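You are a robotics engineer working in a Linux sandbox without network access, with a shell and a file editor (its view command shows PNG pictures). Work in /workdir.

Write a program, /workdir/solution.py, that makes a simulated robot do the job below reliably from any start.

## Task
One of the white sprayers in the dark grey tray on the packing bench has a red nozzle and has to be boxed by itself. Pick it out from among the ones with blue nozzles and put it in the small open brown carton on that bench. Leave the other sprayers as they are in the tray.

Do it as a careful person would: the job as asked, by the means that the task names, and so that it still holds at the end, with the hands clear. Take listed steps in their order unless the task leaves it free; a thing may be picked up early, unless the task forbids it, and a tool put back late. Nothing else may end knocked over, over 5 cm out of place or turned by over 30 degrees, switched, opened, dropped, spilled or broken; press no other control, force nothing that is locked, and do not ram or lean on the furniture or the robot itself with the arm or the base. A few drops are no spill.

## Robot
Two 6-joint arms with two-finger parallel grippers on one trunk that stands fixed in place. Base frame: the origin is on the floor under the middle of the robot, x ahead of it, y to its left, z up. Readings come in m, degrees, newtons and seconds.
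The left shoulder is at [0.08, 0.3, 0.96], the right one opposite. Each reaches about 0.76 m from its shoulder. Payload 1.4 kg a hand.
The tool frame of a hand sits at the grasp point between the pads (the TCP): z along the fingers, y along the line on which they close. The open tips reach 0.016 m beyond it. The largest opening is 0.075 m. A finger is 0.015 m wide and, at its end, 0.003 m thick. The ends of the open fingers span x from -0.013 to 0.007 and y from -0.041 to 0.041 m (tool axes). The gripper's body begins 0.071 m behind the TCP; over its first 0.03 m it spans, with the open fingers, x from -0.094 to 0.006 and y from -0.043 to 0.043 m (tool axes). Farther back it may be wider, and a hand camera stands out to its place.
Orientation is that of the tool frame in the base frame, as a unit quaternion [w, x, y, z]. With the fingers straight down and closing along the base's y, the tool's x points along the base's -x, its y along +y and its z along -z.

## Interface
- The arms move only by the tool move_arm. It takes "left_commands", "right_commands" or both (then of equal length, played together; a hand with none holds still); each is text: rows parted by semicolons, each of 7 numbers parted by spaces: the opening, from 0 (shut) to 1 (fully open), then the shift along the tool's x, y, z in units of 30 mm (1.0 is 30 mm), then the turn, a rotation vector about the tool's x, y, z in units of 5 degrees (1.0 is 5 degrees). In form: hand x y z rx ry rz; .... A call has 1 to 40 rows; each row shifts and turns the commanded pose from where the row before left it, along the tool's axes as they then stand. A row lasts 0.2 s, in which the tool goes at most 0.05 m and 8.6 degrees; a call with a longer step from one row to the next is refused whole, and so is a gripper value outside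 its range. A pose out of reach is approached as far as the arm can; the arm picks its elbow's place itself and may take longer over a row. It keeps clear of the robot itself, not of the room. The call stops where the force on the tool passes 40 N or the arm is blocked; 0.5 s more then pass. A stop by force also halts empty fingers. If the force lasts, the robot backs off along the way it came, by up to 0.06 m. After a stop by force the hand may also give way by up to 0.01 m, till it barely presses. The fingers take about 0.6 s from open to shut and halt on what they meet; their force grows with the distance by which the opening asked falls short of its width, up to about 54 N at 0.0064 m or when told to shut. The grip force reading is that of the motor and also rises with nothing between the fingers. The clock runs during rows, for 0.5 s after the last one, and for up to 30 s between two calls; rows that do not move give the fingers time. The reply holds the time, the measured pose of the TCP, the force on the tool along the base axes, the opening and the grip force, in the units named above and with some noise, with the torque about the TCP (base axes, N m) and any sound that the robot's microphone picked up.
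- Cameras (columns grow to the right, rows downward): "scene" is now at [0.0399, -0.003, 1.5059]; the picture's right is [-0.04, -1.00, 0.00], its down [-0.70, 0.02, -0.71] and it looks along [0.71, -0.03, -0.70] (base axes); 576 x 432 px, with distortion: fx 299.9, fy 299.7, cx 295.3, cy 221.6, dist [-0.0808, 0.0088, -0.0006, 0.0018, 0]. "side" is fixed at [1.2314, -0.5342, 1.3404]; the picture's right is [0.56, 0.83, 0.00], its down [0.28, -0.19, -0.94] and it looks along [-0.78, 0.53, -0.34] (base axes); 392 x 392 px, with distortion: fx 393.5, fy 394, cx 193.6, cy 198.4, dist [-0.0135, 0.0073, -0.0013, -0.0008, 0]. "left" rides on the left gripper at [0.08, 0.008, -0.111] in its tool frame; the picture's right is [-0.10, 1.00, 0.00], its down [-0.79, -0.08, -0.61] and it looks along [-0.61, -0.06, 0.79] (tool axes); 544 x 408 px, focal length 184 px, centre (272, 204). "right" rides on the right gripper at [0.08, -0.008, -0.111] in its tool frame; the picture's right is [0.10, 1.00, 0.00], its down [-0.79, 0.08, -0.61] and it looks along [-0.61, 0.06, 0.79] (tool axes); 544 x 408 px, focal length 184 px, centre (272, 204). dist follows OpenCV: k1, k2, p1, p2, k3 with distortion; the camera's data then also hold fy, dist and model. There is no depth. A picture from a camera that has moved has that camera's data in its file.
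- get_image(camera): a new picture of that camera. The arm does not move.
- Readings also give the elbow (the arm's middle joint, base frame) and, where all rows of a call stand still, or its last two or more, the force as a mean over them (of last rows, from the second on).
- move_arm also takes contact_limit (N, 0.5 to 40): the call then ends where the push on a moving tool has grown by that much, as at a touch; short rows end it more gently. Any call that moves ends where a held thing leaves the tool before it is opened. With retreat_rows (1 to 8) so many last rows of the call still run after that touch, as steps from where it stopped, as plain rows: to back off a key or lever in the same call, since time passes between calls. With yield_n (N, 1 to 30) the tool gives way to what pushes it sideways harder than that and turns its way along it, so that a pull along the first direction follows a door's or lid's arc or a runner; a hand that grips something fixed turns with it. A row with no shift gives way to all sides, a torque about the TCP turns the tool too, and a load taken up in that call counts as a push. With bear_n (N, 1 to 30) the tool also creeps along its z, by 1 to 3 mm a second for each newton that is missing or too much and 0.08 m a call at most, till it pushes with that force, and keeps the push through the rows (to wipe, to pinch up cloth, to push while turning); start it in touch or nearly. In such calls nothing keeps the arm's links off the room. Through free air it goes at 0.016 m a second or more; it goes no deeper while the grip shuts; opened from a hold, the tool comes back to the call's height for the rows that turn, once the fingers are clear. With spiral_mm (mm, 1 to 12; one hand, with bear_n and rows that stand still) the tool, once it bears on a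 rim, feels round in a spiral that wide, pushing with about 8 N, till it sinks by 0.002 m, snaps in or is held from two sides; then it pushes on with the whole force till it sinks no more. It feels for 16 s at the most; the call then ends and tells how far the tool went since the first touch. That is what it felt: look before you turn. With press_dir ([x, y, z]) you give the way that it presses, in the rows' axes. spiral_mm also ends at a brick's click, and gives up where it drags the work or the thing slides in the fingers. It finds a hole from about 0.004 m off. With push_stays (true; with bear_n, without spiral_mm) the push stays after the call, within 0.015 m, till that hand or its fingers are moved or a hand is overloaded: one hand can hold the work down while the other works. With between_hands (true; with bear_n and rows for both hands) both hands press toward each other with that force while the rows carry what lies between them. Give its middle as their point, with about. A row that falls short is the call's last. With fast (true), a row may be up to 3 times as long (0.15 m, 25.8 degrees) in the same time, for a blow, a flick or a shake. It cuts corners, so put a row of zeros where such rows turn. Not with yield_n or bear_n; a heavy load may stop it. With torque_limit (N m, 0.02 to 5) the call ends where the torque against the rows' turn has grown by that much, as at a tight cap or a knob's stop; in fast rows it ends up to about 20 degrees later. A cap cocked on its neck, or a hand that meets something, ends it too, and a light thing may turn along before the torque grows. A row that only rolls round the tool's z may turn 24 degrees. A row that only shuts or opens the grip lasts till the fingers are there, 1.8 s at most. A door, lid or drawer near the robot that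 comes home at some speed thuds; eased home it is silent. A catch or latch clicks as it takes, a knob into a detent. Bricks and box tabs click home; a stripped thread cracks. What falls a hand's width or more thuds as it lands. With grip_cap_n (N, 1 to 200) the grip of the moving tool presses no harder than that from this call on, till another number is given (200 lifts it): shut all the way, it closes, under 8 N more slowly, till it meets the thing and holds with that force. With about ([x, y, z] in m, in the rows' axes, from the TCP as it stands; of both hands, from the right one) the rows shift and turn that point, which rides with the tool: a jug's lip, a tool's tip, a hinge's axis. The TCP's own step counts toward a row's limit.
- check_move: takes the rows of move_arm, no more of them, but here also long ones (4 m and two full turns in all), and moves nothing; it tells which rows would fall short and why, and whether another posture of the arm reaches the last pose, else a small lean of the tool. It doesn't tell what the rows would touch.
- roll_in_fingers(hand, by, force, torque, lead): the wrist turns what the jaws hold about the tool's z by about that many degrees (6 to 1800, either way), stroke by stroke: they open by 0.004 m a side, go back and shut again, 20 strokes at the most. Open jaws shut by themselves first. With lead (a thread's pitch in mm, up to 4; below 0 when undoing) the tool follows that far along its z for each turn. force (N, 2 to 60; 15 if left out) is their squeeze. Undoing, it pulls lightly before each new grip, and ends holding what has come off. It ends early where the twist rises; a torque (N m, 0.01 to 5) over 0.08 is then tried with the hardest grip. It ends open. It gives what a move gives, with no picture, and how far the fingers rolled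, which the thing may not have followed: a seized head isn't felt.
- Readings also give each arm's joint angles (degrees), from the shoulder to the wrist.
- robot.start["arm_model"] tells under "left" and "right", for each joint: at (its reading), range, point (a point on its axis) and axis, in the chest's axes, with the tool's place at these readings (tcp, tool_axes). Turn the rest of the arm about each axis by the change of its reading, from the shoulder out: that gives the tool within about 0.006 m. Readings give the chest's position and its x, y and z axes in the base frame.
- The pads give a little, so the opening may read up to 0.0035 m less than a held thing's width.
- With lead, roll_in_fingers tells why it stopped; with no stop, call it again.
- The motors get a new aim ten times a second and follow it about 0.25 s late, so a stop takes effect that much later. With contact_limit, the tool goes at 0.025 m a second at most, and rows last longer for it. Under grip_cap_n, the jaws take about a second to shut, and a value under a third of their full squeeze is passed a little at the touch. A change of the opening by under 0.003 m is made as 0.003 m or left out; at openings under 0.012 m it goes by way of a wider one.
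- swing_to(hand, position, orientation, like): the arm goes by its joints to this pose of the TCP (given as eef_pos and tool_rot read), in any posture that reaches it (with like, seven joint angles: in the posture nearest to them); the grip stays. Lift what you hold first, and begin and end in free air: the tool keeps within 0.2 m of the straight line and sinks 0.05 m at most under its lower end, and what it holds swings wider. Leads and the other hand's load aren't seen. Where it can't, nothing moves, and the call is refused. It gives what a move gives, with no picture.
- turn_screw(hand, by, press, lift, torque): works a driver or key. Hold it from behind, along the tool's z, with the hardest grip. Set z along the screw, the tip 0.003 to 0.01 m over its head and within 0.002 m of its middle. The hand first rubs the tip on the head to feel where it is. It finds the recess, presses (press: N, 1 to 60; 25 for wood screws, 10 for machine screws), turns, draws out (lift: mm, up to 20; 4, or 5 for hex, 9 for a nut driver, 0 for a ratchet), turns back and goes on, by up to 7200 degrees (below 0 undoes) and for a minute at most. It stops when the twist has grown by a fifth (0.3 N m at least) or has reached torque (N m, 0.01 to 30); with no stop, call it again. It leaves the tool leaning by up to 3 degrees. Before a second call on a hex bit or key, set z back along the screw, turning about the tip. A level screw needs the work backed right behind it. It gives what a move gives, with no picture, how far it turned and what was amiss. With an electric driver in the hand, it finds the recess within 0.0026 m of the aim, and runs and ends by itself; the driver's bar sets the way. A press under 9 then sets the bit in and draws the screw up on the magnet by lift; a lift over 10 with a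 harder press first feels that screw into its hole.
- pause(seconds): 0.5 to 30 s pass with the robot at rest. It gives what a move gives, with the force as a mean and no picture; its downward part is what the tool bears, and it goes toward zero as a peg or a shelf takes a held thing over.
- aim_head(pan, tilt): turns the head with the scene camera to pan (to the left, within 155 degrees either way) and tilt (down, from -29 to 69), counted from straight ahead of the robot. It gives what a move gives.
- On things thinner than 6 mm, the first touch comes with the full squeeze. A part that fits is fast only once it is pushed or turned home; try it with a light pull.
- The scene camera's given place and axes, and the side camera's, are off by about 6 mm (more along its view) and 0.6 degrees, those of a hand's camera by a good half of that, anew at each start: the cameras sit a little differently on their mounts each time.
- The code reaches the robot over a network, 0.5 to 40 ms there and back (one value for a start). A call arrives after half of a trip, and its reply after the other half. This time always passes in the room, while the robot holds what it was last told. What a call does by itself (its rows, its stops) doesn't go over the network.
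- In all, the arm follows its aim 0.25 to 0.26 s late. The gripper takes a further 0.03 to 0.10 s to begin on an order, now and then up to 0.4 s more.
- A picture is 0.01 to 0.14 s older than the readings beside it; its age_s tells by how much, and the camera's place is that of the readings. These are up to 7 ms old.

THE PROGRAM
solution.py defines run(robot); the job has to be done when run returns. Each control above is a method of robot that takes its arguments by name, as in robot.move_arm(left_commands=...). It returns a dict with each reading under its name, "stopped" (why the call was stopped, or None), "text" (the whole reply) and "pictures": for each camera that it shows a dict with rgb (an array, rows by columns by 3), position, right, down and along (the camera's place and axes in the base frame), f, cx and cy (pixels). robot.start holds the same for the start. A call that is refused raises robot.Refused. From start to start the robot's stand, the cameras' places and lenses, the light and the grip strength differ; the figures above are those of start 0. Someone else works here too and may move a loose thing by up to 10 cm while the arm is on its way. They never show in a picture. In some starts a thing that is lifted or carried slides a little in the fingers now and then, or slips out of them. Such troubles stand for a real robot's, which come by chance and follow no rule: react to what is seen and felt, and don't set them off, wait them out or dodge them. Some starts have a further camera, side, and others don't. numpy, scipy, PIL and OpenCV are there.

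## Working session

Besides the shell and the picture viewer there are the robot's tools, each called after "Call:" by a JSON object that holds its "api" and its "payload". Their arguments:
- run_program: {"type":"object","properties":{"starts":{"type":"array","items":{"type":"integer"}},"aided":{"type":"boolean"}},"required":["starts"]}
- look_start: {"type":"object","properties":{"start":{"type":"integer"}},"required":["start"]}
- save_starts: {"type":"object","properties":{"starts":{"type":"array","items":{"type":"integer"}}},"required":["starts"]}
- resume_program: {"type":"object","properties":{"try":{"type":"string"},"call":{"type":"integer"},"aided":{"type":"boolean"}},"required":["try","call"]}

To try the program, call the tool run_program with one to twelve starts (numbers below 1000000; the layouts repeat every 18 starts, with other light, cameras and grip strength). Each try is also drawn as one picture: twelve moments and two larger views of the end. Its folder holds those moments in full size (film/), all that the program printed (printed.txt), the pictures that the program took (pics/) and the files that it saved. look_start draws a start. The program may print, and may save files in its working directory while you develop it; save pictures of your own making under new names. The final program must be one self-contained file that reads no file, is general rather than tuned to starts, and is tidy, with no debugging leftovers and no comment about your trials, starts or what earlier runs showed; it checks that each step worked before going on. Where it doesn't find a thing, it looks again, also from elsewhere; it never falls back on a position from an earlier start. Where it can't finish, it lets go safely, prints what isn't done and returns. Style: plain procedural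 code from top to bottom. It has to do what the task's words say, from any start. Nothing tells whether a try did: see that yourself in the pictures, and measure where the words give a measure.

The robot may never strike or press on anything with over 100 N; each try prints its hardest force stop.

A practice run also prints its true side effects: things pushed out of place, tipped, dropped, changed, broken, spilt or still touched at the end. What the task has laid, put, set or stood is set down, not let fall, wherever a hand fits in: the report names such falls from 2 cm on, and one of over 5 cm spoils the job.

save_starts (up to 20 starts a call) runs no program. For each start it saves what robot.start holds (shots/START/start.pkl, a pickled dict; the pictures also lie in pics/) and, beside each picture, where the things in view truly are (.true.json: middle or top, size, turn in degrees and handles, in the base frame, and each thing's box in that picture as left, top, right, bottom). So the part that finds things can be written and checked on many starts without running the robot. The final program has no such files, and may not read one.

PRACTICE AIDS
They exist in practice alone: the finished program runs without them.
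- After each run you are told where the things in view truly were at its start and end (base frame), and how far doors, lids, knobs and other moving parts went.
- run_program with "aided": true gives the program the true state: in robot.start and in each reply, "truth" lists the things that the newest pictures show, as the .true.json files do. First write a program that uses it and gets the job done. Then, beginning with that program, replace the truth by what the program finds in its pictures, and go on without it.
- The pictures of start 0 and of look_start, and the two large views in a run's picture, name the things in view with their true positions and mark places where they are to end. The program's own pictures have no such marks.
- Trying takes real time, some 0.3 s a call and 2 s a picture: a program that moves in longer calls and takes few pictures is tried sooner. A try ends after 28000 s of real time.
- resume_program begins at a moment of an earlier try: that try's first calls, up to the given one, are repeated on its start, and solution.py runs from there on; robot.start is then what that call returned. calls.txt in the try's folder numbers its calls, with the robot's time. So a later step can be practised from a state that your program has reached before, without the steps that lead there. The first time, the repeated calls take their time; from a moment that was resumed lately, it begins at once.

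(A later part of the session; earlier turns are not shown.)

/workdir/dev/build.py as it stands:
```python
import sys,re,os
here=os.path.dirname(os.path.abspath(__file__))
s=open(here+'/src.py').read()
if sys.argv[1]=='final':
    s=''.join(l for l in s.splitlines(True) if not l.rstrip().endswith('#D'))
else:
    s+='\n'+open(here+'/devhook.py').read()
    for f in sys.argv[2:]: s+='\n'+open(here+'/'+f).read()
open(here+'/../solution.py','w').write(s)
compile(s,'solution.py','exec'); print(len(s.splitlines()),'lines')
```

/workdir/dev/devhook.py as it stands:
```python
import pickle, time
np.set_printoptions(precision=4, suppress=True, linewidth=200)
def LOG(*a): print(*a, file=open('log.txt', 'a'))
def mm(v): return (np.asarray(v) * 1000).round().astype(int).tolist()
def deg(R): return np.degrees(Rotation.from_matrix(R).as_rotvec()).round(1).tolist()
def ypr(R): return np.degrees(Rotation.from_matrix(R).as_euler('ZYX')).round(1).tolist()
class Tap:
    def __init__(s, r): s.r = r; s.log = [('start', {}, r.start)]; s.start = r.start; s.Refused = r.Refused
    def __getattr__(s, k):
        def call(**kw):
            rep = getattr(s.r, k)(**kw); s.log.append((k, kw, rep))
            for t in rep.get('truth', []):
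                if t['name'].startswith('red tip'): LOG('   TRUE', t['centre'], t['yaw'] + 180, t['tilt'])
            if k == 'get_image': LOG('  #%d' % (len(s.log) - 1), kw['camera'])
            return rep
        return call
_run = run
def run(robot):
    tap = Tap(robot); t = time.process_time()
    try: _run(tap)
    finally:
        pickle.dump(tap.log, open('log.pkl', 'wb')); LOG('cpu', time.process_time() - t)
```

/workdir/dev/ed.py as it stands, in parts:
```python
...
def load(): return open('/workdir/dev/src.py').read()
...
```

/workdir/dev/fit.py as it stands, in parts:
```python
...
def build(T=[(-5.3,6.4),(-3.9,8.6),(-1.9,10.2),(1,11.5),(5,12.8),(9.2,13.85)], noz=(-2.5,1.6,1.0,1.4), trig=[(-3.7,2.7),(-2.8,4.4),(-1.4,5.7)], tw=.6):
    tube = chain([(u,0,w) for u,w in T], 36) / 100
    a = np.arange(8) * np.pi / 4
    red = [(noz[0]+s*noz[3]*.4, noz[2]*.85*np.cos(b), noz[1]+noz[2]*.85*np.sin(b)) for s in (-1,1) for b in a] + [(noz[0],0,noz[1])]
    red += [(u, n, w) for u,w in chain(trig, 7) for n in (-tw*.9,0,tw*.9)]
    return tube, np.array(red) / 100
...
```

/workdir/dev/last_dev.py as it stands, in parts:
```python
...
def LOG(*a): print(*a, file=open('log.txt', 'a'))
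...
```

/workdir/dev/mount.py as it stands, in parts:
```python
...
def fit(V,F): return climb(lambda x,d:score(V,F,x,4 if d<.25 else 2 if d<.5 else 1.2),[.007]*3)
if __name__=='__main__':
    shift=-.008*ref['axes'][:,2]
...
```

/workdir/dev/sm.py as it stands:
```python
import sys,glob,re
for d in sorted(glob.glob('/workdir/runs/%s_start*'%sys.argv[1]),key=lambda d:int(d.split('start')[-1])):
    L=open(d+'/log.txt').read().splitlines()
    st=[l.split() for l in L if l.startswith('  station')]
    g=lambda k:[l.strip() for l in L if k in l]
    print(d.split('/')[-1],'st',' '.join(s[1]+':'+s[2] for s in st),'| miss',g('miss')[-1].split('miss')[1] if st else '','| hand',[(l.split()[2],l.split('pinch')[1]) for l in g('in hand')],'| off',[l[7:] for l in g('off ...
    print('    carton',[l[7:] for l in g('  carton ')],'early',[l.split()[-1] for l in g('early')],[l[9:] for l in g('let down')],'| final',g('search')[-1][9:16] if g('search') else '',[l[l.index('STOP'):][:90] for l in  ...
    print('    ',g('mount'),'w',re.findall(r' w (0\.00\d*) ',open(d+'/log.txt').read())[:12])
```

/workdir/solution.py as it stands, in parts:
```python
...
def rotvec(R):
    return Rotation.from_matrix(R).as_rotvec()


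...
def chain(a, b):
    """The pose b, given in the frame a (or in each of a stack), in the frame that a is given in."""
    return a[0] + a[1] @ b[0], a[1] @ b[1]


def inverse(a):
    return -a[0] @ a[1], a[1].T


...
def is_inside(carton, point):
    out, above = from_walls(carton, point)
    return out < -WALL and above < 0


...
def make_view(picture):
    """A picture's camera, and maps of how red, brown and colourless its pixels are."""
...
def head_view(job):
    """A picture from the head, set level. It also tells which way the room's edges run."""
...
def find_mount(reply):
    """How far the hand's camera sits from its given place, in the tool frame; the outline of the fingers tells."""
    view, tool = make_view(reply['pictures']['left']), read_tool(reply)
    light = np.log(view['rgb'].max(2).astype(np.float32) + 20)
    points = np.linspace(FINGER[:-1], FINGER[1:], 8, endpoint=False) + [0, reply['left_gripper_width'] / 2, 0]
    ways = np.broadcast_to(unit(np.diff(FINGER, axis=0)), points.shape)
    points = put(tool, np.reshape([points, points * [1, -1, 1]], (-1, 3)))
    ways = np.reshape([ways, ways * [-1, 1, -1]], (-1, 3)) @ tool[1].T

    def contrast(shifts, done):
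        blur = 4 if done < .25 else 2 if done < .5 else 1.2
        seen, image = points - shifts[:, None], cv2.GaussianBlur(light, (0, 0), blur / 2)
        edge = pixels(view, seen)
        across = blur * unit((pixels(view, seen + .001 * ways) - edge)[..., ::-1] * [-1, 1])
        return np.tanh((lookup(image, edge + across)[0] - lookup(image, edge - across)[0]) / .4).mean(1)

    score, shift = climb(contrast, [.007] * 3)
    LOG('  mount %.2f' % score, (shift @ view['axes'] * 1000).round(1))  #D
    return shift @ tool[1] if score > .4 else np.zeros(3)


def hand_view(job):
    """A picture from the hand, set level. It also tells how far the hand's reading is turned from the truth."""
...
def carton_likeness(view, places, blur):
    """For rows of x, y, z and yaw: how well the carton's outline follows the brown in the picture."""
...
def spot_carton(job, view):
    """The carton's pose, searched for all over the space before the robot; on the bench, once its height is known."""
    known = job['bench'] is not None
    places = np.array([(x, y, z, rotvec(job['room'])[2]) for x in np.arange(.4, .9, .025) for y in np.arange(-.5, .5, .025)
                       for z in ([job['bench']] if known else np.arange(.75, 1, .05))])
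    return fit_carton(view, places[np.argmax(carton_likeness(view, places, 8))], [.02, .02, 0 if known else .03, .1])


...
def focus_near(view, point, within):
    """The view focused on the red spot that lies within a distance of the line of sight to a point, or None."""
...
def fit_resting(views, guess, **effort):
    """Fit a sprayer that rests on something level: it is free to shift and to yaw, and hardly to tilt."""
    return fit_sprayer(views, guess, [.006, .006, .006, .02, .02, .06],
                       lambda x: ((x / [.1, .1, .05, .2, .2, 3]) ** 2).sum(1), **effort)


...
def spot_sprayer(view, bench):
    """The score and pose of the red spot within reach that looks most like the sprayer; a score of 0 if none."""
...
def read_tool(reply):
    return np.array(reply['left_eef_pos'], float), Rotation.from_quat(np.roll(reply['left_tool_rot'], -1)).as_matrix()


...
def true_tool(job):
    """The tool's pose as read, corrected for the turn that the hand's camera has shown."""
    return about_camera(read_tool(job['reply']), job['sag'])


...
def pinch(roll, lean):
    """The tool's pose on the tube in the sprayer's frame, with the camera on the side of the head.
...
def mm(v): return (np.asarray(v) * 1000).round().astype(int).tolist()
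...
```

```bash
cd /workdir; python3 dev/sm.py 015 | cut -c1-230; python3 dev/build.py final; cp solution.py dev/sol_final_a.py; python3 dev/build.py dev
```

```text
015_start35 st 0:2.20 1:2.13 2:2.09 3:2.03 | miss  [1, -1, -1] | hand [('1.81', ' [-1, 0, 0] turned [2.2, 2.4, 1.8]'), ('1.90', ' [-1, 0, -1] turned [2.0, 0.0, 3.1]')] | off ['[-9, -1, -10]']
    carton ['0.59 [670, -160, 886] -1.1', '0.50 [670, -159, 886] -1.1', '0.58 [669, -159, 886] -1.2'] early ['4'] ['34 [-2. -2. -1.] [21, 48]'] | final '1.91', [] [] [] [] The red sprayer is in the carton.
     ['mount 0.73 [-0.  -2.1 -3.4]'] w ['0.0031', '0.0031', '0.0031', '0.0031', '0.0031', '0.0031', '0.0031', '0.0031', '0.0031']
015_start36 st 0:2.21 1:2.15 2:2.11 3:2.00 | miss  [0, 0, -1] | hand [('1.78', ' [-1, 1, 0] turned [2.1, 2.4, 0.4]'), ('1.87', ' [-2, 1, 0] turned [3.1, 0.6, 4.0]')] | off ['[6, -13, -8]']
    carton ['0.60 [660, -105, 879] -0.9', '0.53 [661, -106, 879] -1.0', '0.59 [662, -106, 879] -1.1'] early ['7'] ['31 [-0. -1.  0.] [21, 40]'] | final '2.02', [] [] [] [] The red sprayer is in the carton.
     ['mount 0.80 [1.5 2.5 2.8]'] w ['0.0032', '0.0032', '0.0032', '0.0032', '0.0032', '0.0032', '0.0032', '0.0032', '0.0032', '0.0032']
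015_start37 st 0:2.18 1:2.15 2:2.10 3:2.03 | miss  [0, -2, 1] | hand [('1.82', ' [3, -2, 3] turned [0.7, 0.1, 1.1]'), ('1.97', ' [5, 0, 4] turned [3.6, 0.1, 6.1]')] | off ['[-4, -1, -4]']
    carton ['0.59 [614, -119, 883] -1.7', '0.53 [612, -119, 883] -1.9', '0.59 [614, -119, 883] -1.7'] early ['-1'] ['7 [ 7. -2.  7.] [25, 28]'] | final '1.94', [] [] [] [] The red sprayer is in the carton.
     ['mount 0.68 [-0.9 -0.2 -2.1]'] w ['0.0031', '0.0031', '0.0031', '0.0031', '0.0031', '0.0031', '0.0031', '0.0031', '0.0031', '0.0031', '0.0031', '0.0031']
015_start38 st 0:2.21 1:2.09 2:2.06 3:1.95 | miss  [1, 1, 0] | hand [('1.77', ' [4, -1, 2] turned [-0.6, -0.1, 0.0]'), ('1.93', ' [2, 0, 1] turned [1.6, 0.9, 2.7]')] | off ['[-16, -3, 3]']
    carton ['0.60 [670, -162, 873] -1.6', '0.51 [670, -163, 873] -1.6', '0.59 [671, -163, 873] -1.6'] early ['5'] ['33 [-2. -5. -2.] [21, 56]'] | final '1.84', [] [] [] [] The red sprayer is in the carton.
     ['mount 0.60 [ 4.7  6.8 -0.5]'] w ['0.0032', '0.0032', '0.0032', '0.0032', '0.0032', '0.0032', '0.0032', '0.0032', '0.0032', '0.0032']
015_start39 st 0:2.14 1:2.14 2:2.09 3:2.00 | miss  [1, 0, 0] | hand [('1.86', ' [7, -1, 1] turned [-1.4, -0.5, -0.3]'), ('2.01', ' [9, -1, 1] turned [0.8, -0.1, 2.1]')] | off ['[7, -3, -10]']
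    carton ['0.59 [660, -115, 881] -1.1', '0.53 [659, -115, 881] -1.1', '0.59 [659, -115, 881] -1.1'] early ['0'] ['31 [ 3. -9. -4.] [21, 82]'] | final '1.95', [] [] [] [] The red sprayer is in the carton.
     ['mount 0.76 [ 0.8 -0.8 -6.8]'] w ['0.003', '0.003', '0.003', '0.003', '0.003', '0.003', '0.003', '0.003', '0.003', '0.003']
015_start40 st 0:2.17 1:2.10 2:2.08 3:2.02 | miss  [0, 0, 1] | hand [('1.82', ' [-1, 0, 1] turned [5.5, 2.3, 4.5]'), ('1.87', ' [0, 1, 1] turned [2.3, -0.2, 4.6]')] | off ['[3, -6, -3]']
    carton ['0.59 [615, -111, 875] -1.4', '0.53 [616, -112, 875] -1.7', '0.58 [614, -111, 875] -1.4'] early ['3'] ['10 [ 9.  3. 13.] [24, 28]'] | final '1.89', [] [] [] [] The red sprayer is in the carton.
     ['mount 0.65 [-2.4 -0.7 -0.1]'] w ['0.0032', '0.0032', '0.0032', '0.0032', '0.0032', '0.0032', '0.0032', '0.0032', '0.0032', '0.0032', '0.0032']
015_start41 st 0:2.16 1:2.10 2:2.06 3:1.98 | miss  [1, -1, 0] | hand [('1.80', ' [1, 0, 1] turned [5.0, 2.3, 4.6]'), ('1.91', ' [2, 1, 1] turned [1.9, 0.3, 4.3]')] | off ['[-6, -3, 5]']
    carton ['0.60 [671, -168, 866] -1.4', '0.49 [672, -169, 866] -1.8', '0.59 [671, -168, 866] -1.5'] early ['1'] ['34 [-1. -1. -1.] [21, 54]'] | final '1.81', [] [] [] [] The red sprayer is in the carton.
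     ['mount 0.58 [-2.5 -0.9 10.6]'] w ['0.0032', '0.0032', '0.0032', '0.0032', '0.0032', '0.0032', '0.0032', '0.0032', '0.0032']
015_start42 st 0:2.19 1:2.14 2:2.11 3:2.04 | miss  [0, 0, -1] | hand [('1.83', ' [-1, 1, -1] turned [5.3, 3.5, 2.0]'), ('1.94', ' [2, 0, -1] turned [-4.6, -1.3, -3.0]')] | off ['[6, 0, 0]']
    carton ['0.61 [664, -112, 878] -1.0', '0.54 [661, -111, 878] -0.7', '0.59 [664, -112, 878] -1.1'] early ['-1'] ['32 [-2. -8. -3.] [21, 59]'] | final '1.91', [] [] [] [] The red sprayer is in the carton.
     ['mount 0.75 [ 0.   0.1 -3.6]'] w ['0.0032', '0.0032', '0.0032', '0.0032', '0.0032', '0.0032', '0.0032', '0.0032', '0.0032', '0.0032']
015_start43 st 0:1.91 1:1.79 2:1.75 3:1.69 | miss  [2, -1, -2] | hand [('1.62', ' [1, 0, -1] turned [-1.1, -0.2, -2.0]'), ('1.95', ' [3, -1, 0] turned [1.4, 0.3, 2.2]')] | off ['[-9, 6, -10]']
    carton ['0.60 [614, -120, 886] -1.7', '0.55 [612, -120, 886] -1.5', '0.60 [613, -120, 886] -1.7'] early ['3'] ['7 [ 5. -3.  5.] [25, 28]'] | final '1.88', [] [] [] [] The red sprayer is in the carton.
     ['mount 0.67 [ 1.1 -3.4  3. ]'] w ['0.0017', '0.0017', '0.0017', '0.0017', '0.0017', '0.0017', '0.0017', '0.0017', '0.0017', '0.0017', '0.0017']
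015_start44 st 0:2.22 1:2.14 2:2.11 3:2.05 | miss  [2, -1, 0] | hand [('1.81', ' [-2, 0, 1] turned [6.2, 3.1, 4.7]'), ('1.95', ' [0, 0, 2] turned [0.5, -0.3, 1.1]')] | off ['[0, -1, -2]']
    carton ['0.60 [663, -162, 882] -1.3', '0.50 [665, -162, 882] -1.6', '0.59 [662, -161, 882] -1.3'] early ['6'] ['34 [-2.  0. -1.] [21, 42]'] | final '1.79', [] [] [] [] The red sprayer is in the carton.
     ['mount 0.63 [-1.3  2.8 -0.6]'] w ['0.0031', '0.0031', '0.0031', '0.0031', '0.0031', '0.0031', '0.0031', '0.0031', '0.0031']
814 lines
853 lines
```

```bash
cd /workdir; cut -c1-170 runs/015_start43/log.txt | head -48; ls runs/015_start43/pics | tr '\n' ' '
```

```text
  mount 0.67 [ 1.1 -3.4  3. ]
move t 3.1 [300, 400, 1140] off [-2, -2, -3] [-0.4, 1.4, -0.0] F [-1.0, -2.2, -4.3] w 0.0751 0.1  reach 109
  #3 scene
  square [0.  0.5 0.4] 0.56 552
  carton 0.60 [614, -120, 886] -1.7
  search [('1.95', [526, 223, 919], [89.9, 0.3, -0.3]), ('1.59', [527, 228, 921], [-133.9, 0.1, 1.4]), ('1.58', [544, 236, 898], [112.6, -0.4, 89.8])]
move t 8.1 [428, 231, 1133] off [1, 1, 1] [-0.2, -0.7, 0.3] F [-4.6, 1.1, -4.7] w 0.0751 0.1  reach 65
  #5 left
  square [ 1.7  1.8 -1.1] 0.58 345
  search [('1.84', [520, 227, 916], [89.8, 0.7, -0.3]), ('1.82', [520, 228, 915], [90.5, 0.1, -0.6]), ('1.51', [532, 223, 901], [68.1, 1.0, 89.0])]
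  plan [-15, -62] [84.  7.] [-29, 20] [ 3. -8. -9.] 31 [28, 24, 26]
  grip 70 30
move t 12.6 [428, 231, 1133] off [0, 0, 1] [-0.1, 0.0, 0.1] F [-0.2, 1.1, -0.3] w 0.036 0.1  reach 65
move t 15.9 [445, 280, 1166] off [2, 0, -2] [0.6, 0.3, -0.1] F [3.4, 2.8, 4.5] w 0.036 0.0  reach 154
  #8 left
  square [ 0.5  1.4 -0.3] 0.51 148
  gaps [7, 324]
  station 0 1.91 [520, 232, 914] [90.3, 0.1, 0.0] miss [-67, 120, 99]
move t 17.7 [470, 320, 1082] off [-2, -1, 5] [0.3, 0.0, 0.3] F [-0.1, -0.2, 2.3] w 0.036 0.0  reach 179
  #10 left
  square [ 0.3  1.8 -0.5] 0.50 161
  gaps [4, 270]
  station 1 1.79 [522, 233, 910] [90.8, -0.2, 0.9] miss [-28, 48, 71]
move t 19.3 [489, 342, 1032] off [1, 0, 3] [0.3, -0.3, 0.0] F [3.7, 1.2, 2.9] w 0.036 0.0  reach 170
  #12 left
  square [ 0.1  1.9 -0.3] 0.41 160
  gaps [6]
  station 2 1.75 [522, 232, 909] [90.8, -0.5, 1.5] miss [2, 3, 41]
move t 21.6 [523, 325, 1015] off [-3, 1, 0] [-0.0, 0.1, -0.3] F [-3.6, -0.5, 0.5] w 0.036 0.2  reach 181
move t 22.4 [525, 324, 1015] off [-3, 1, 0] [-0.0, 0.1, -0.3] F [-4.8, -1.1, -1.2] w 0.036 0.0  reach 182
  #15 left
  square [ 0.6  1.9 -0.1] 0.42 188
  gaps [4]
  station 3 1.69 [519, 232, 911] [90.7, -0.4, 1.5] miss [2, -1, -2]
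move t 26.4 [525, 324, 1015] off [-2, 1, 0] [-0.1, 0.1, -0.1] F [-2.8, 0.1, 0.1] w 0.0017 28.0  reach 182
  gaps [14, 559]
  offset [-9, 6, -10]
move t 28.1 [523, 324, 1075] off [0, 0, -9] [-0.4, 0.9, 0.0] F [0.8, 0.7, -5.1] w 0.0017 28.0  reach 151
  #18 left
  square [ 0.4  2.  -0.1] 0.42 175
  gaps [6]
  in hand 1.62 [516, 232, 961] [88.8, 0.0, 1.5] pinch [1, 0, -1] turned [-1.1, -0.2, -2.0]
  plan [-53, -64] [67.  6.] [-11, 17] [  6.  -6. -10.] 29 [27, 26, 30]
move t 33.4 [555, -66, 1201] off [0, 5, 2] [0.3, -0.2, -0.0] F [2.1, -1.2, 1.6] w 0.0017 28.2  reach 33
  #20 left
  square [ 2.5  1.2 -0.2] 0.75 401
  gaps [4, 59]
  in hand 1.95 [542, -153, 1098] [72.3, -1.9, -9.3] pinch [3, -1, 0] turned [1.4, 0.3, 2.2]
000_left.json 000_left.png 000_right.json 000_right.png 000_scene.json 000_scene.png 000_side.json 000_side.png 003_scene.json 003_scene.png 005_left.json 005_left.png 009_left.json 009_left.png 012_left.json 012_left.png 014_left.json 014_left.png 017_left.json 017_left.png 021_left.json 021_left.png 024_left.json 024_left.png 025_scene.json 025_scene.png 041_scene.json 041_scene.png 044_left.json 044_left.png 
```

```bash
cd /workdir; cat > dev/v1.py <<'E'
import sys,pickle; sys.path.insert(0,'/workdir')
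from solution import *
import solution as S
S.LOG=lambda *a:None
out=[]
for run in sys.argv[1:]:
    L=pickle.load(open('/workdir/runs/%s/log.pkl'%run,'rb'))
    idx=[i for i,l in enumerate(L) if l[0]=='get_image' and l[1]['camera']=='left']
    row=[]
    for i in (idx[3],idx[4]):
        v=make_view(L[i][2]['pictures']['left'])
        row+=[v['rgb'],cv2.cvtColor((v['red']*255).astype(np.uint8),cv2.COLOR_GRAY2RGB)[:,150:400]]
    out.append(np.hstack(row))
cv2.imwrite('/workdir/v/a.png',np.vstack(out)[...,::-1])
E
python3 dev/v1.py 015_start43 015_start37
```

```text
(no output)
```

View /workdir/v/a.png

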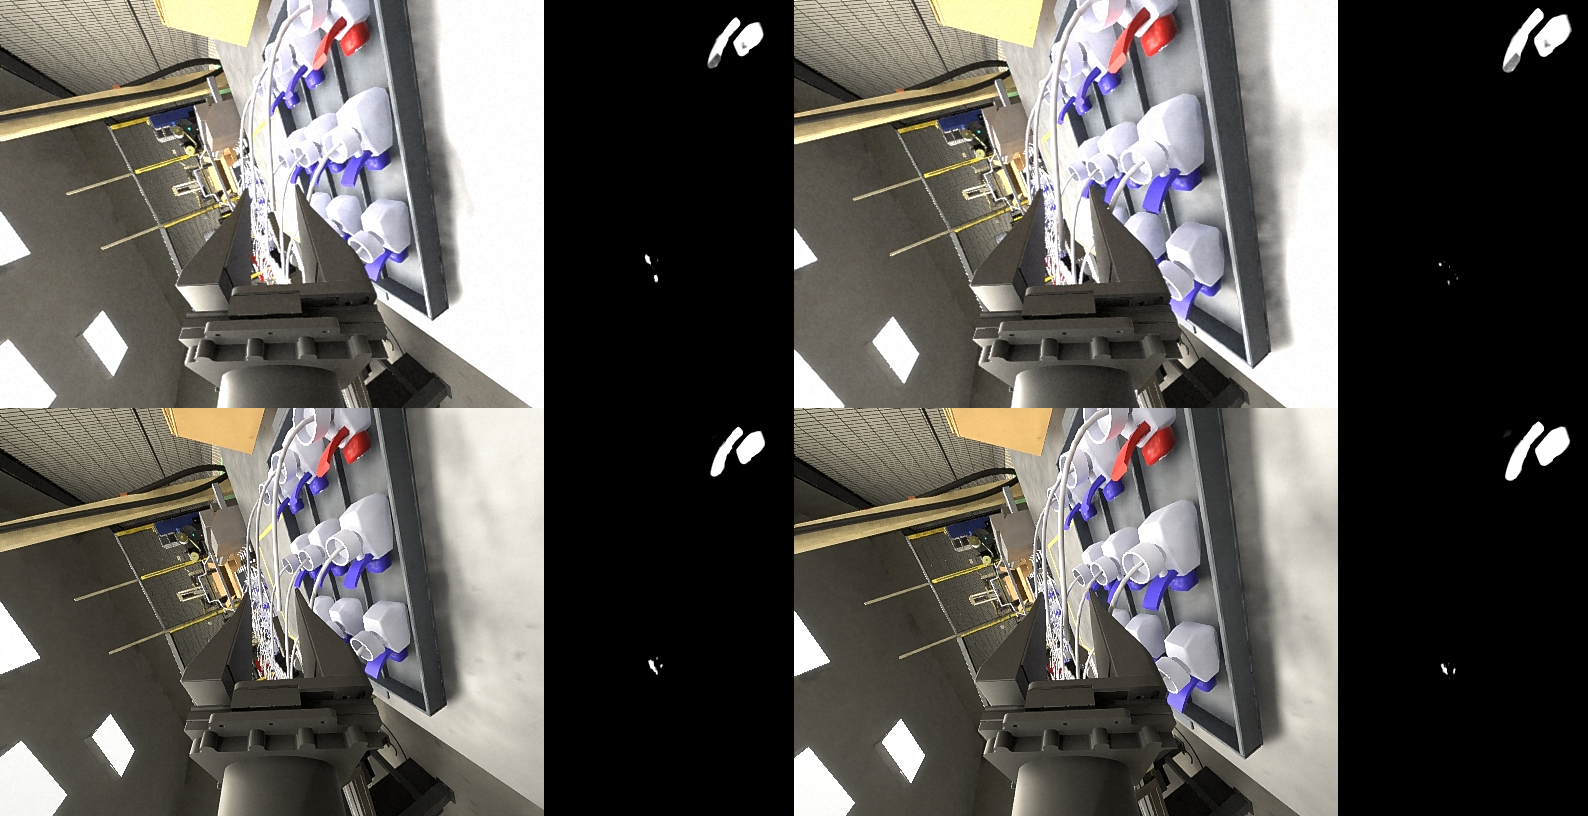

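```bash
cd /workdir; nproc; cat > dev/stress.py <<'E'
import os; os.environ['OMP_NUM_THREADS']='1'; os.environ['OPENBLAS_NUM_THREADS']='1'
import sys,pickle,glob,copy; sys.path.insert(0,'/workdir')
from solution import *
import solution as S
from multiprocessing import Pool
S.LOG=lambda *a:None
cv2.setNumThreads(1)
def warp(rgb,kind):
    x=rgb.astype(np.float32); rng=np.random.default_rng(1)
    if kind=='bright': x=x*1.25
    if kind=='dark': x=x*.55+rng.normal(0,3,x.shape)
    if kind=='blur': x=cv2.GaussianBlur(x,(0,0),.9)+rng.normal(0,3,x.shape)
    if kind=='warm': x=x*[1.12,1,.85]
    if kind=='cold': x=x*[.88,1,1.13]
    if kind=='grain': x=x+rng.normal(0,8,x.shape)
    return np.clip(x,0,255).astype(np.uint8)
class R:
    def get_image(s,camera): 
        p=dict(s.rep['pictures'][camera]); p['rgb']=warp(p['rgb'],s.kind); return {'pictures':{camera:p}}
def one(a):
    run,kind=a
    L=pickle.load(open(run+'/log.pkl','rb')); r=R(); r.kind=kind
    r.rep=L[0][2]; st=dict(L[0][2],pictures=r.get_image('left')['pictures'])
    job=dict(robot=r,mount=find_mount(st),sag=np.eye(3),room=np.eye(3),bench=None,reply=L[0][2],opening=0)
    out=dict(mount=job['mount'],sc=[]); n=0; views=[]; m=0
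    try:
      for k,kw,rep in L[1:]:
        if k!='get_image':
            if 'left_eef_pos' in rep: job['reply']=rep
            continue
        r.rep=rep
        if kw['camera']=='scene':
            v=head_view(job); c=spot_carton(job,v); m+=1
            out.setdefault('cs',[]).append(carton_likeness(v,np.r_[c[0],rotvec(c[1])[2]][None],1.5)[0] if c else 0)
            if m==1: job['bench']=c[0][2]; out['carton']=c[0]; out['sc'].append(spot_sprayer(v,job['bench'])[0])
        else:
            v=hand_view(job); n+=1
            if n==1: s,sp=spot_sprayer(v,job['bench']); out['sc'].append(s)
            elif job['reply']['left_gripper_width']>.02 and m==1:
                views=views[-3:]+[focus_near(v,sp[0],.04)]; s,sp=fit_resting(views,sp); out['sc'].append(s)
                out['pinch']=chain(inverse(true_tool(job)),chain(sp,pinch(70,30)))[0]
            elif m==3: s,sp=spot_sprayer(v,job['bench']); out['sc'].append(s); out['in']=sp is not None and is_inside(c,sp[0])
    except Exception as e: out['err']=repr(e)
    return out
if __name__=='__main__':
    runs=[d for p in sys.argv[1].split(',') for d in sorted(glob.glob('/workdir/runs/'+p))]; kinds=['none']+sys.argv[2].split(',')
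    with Pool() as p: res=p.map(one,[(r,k) for r in runs for k in kinds])
    for j,k in enumerate(kinds):
        rs=[(runs[i].split('start')[-1],res[i*len(kinds)+j],res[i*len(kinds)]) for i in range(len(runs))]
        ok=[(n,o,b) for n,o,b in rs if 'err' not in o]
        print(k,'errs',[(n,o['err'][:40],np.round(o['sc'],2).tolist()) for n,o,b in rs if 'err' in o])
        print('   min scores head/gaze/st/final',np.round([min(o['sc'][0] for n,o,b in ok),min(o['sc'][1] for n,o,b in ok),min(min(o['sc'][2:-1]) for n,o,b in ok),min(o['sc'][-1] for n,o,b in ok)],2),'carton',np.round(np.min([o['cs'][:3] for n,o,b in ok],0),2),'notin',[n for n,o,b in ok if not o['in']])
        print('   max dev pinch',mm(np.abs([o['pinch']-b['pinch'] for n,o,b in ok]).max(0)),'mount',mm(np.abs([o['mount']-b['mount'] for n,o,b in ok]).max(0)),'carton',mm(np.abs([o['carton']-b['carton'] for n,o,b in ok]).max(0)))
E
time python3 dev/stress.py '015*,014*' bright,dark,blur,warm,cold,grain
```

```text
2
none errs []
   min scores head/gaze/st/final [1.73 1.84 0.   1.79] carton [0.58 0.49 0.57] notin []
   max dev pinch [0, 0, 0] mount [0, 0, 0] carton [0, 0, 0]
bright errs []
   min scores head/gaze/st/final [1.58 1.6  0.   1.45] carton [0.57 0.47 0.57] notin []
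   max dev pinch [3, 2, 6] mount [0, 0, 0] carton [11, 2, 7]
dark errs []
   min scores head/gaze/st/final [1.71 1.82 0.   1.77] carton [0.52 0.4  0.5 ] notin []
   max dev pinch [1, 1, 8] mount [0, 0, 1] carton [3, 1, 3]
blur errs []
   min scores head/gaze/st/final [1.61 1.74 0.   1.73] carton [0.57 0.48 0.56] notin []
   max dev pinch [5, 3, 7] mount [0, 0, 1] carton [3, 1, 1]
warm errs []
   min scores head/gaze/st/final [1.72 1.74 0.   1.81] carton [0.54 0.49 0.54] notin []
   max dev pinch [1, 2, 10] mount [0, 0, 0] carton [14, 3, 8]
cold errs []
   min scores head/gaze/st/final [1.73 1.82 0.   1.77] carton [0.55 0.45 0.54] notin []
   max dev pinch [1, 0, 4] mount [0, 0, 1] carton [10, 2, 7]
grain errs []
   min scores head/gaze/st/final [1.74 1.8  0.   1.83] carton [0.57 0.48 0.57] notin []
   max dev pinch [1, 2, 9] mount [0, 0, 1] carton [5, 1, 2]
real	8m5.291s
user	14m4.557s
sys	0m17.866s
```

```bash
cd /workdir; cat > dev/mkdist.py <<'E'
import pickle,sys
modes=dict(a.split('=') for a in sys.argv[1:])
key={tuple(pickle.load(open('/workdir/shots/%s/start.pkl'%k,'rb'))['left_joint angles']+pickle.load(open('/workdir/shots/%s/start.pkl'%k,'rb'))['head pan, tilt']):m for k,m in modes.items()}
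open('/workdir/dev/dist.py','w').write('MODES=%r\n'%key+open('/workdir/dev/dist0.py').read())
E
cat > dev/dist0.py <<'E'
class Trouble:
    """dev only: mode 'sN:f' lets the thing slip in the Nth moving call after the pinch, at share f of its rows."""
    def __init__(s, r):
        s.r = r; s.start = r.start; s.Refused = r.Refused; s.n = 0; s.shut = False; s.done = False
        k = np.array(r.start['left_joint angles'] + r.start['head pan, tilt'])
        s.mode = MODES[min(MODES, key=lambda m: np.abs(np.array(m) - k).sum())]; LOG('MODE', s.mode)
    def __getattr__(s, k): return getattr(s.r, k)
    def push_carton(s):
        pass
    def move_arm(s, **kw):
        rows = kw['left_commands'].split('; '); v = np.array([[float(a) for a in r.split()] for r in rows])
        if s.mode[0] == 's' and not s.done and v[:, 0].max() == 0 and np.abs(v[:, 1:]).max() > 0:
            s.n += 1; n, f = s.mode[1:].split(':')
            if s.n == int(n):
                s.done = True; LOG('SLIP')
                rep = s.r.move_arm(left_commands='; '.join(rows[:max(1, int(len(rows) * float(f)))] + ['.25 0 0 0 0 0 0'] * 4 + ['0 0 0 0 0 0 0'] * 4))
                return dict(rep, stopped='the held thing left the tool')
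        return s.r.move_arm(**kw)
_run2 = run
def run(robot): _run2(Trouble(robot))
E
python3 dev/mkdist.py 0=s1:0.5 1=s1:1 2=s2:0.2 3=s2:0.45 4=s2:0.6 5=s2:1; python3 dev/build.py dev dist.py
```

```text
875 lines
```

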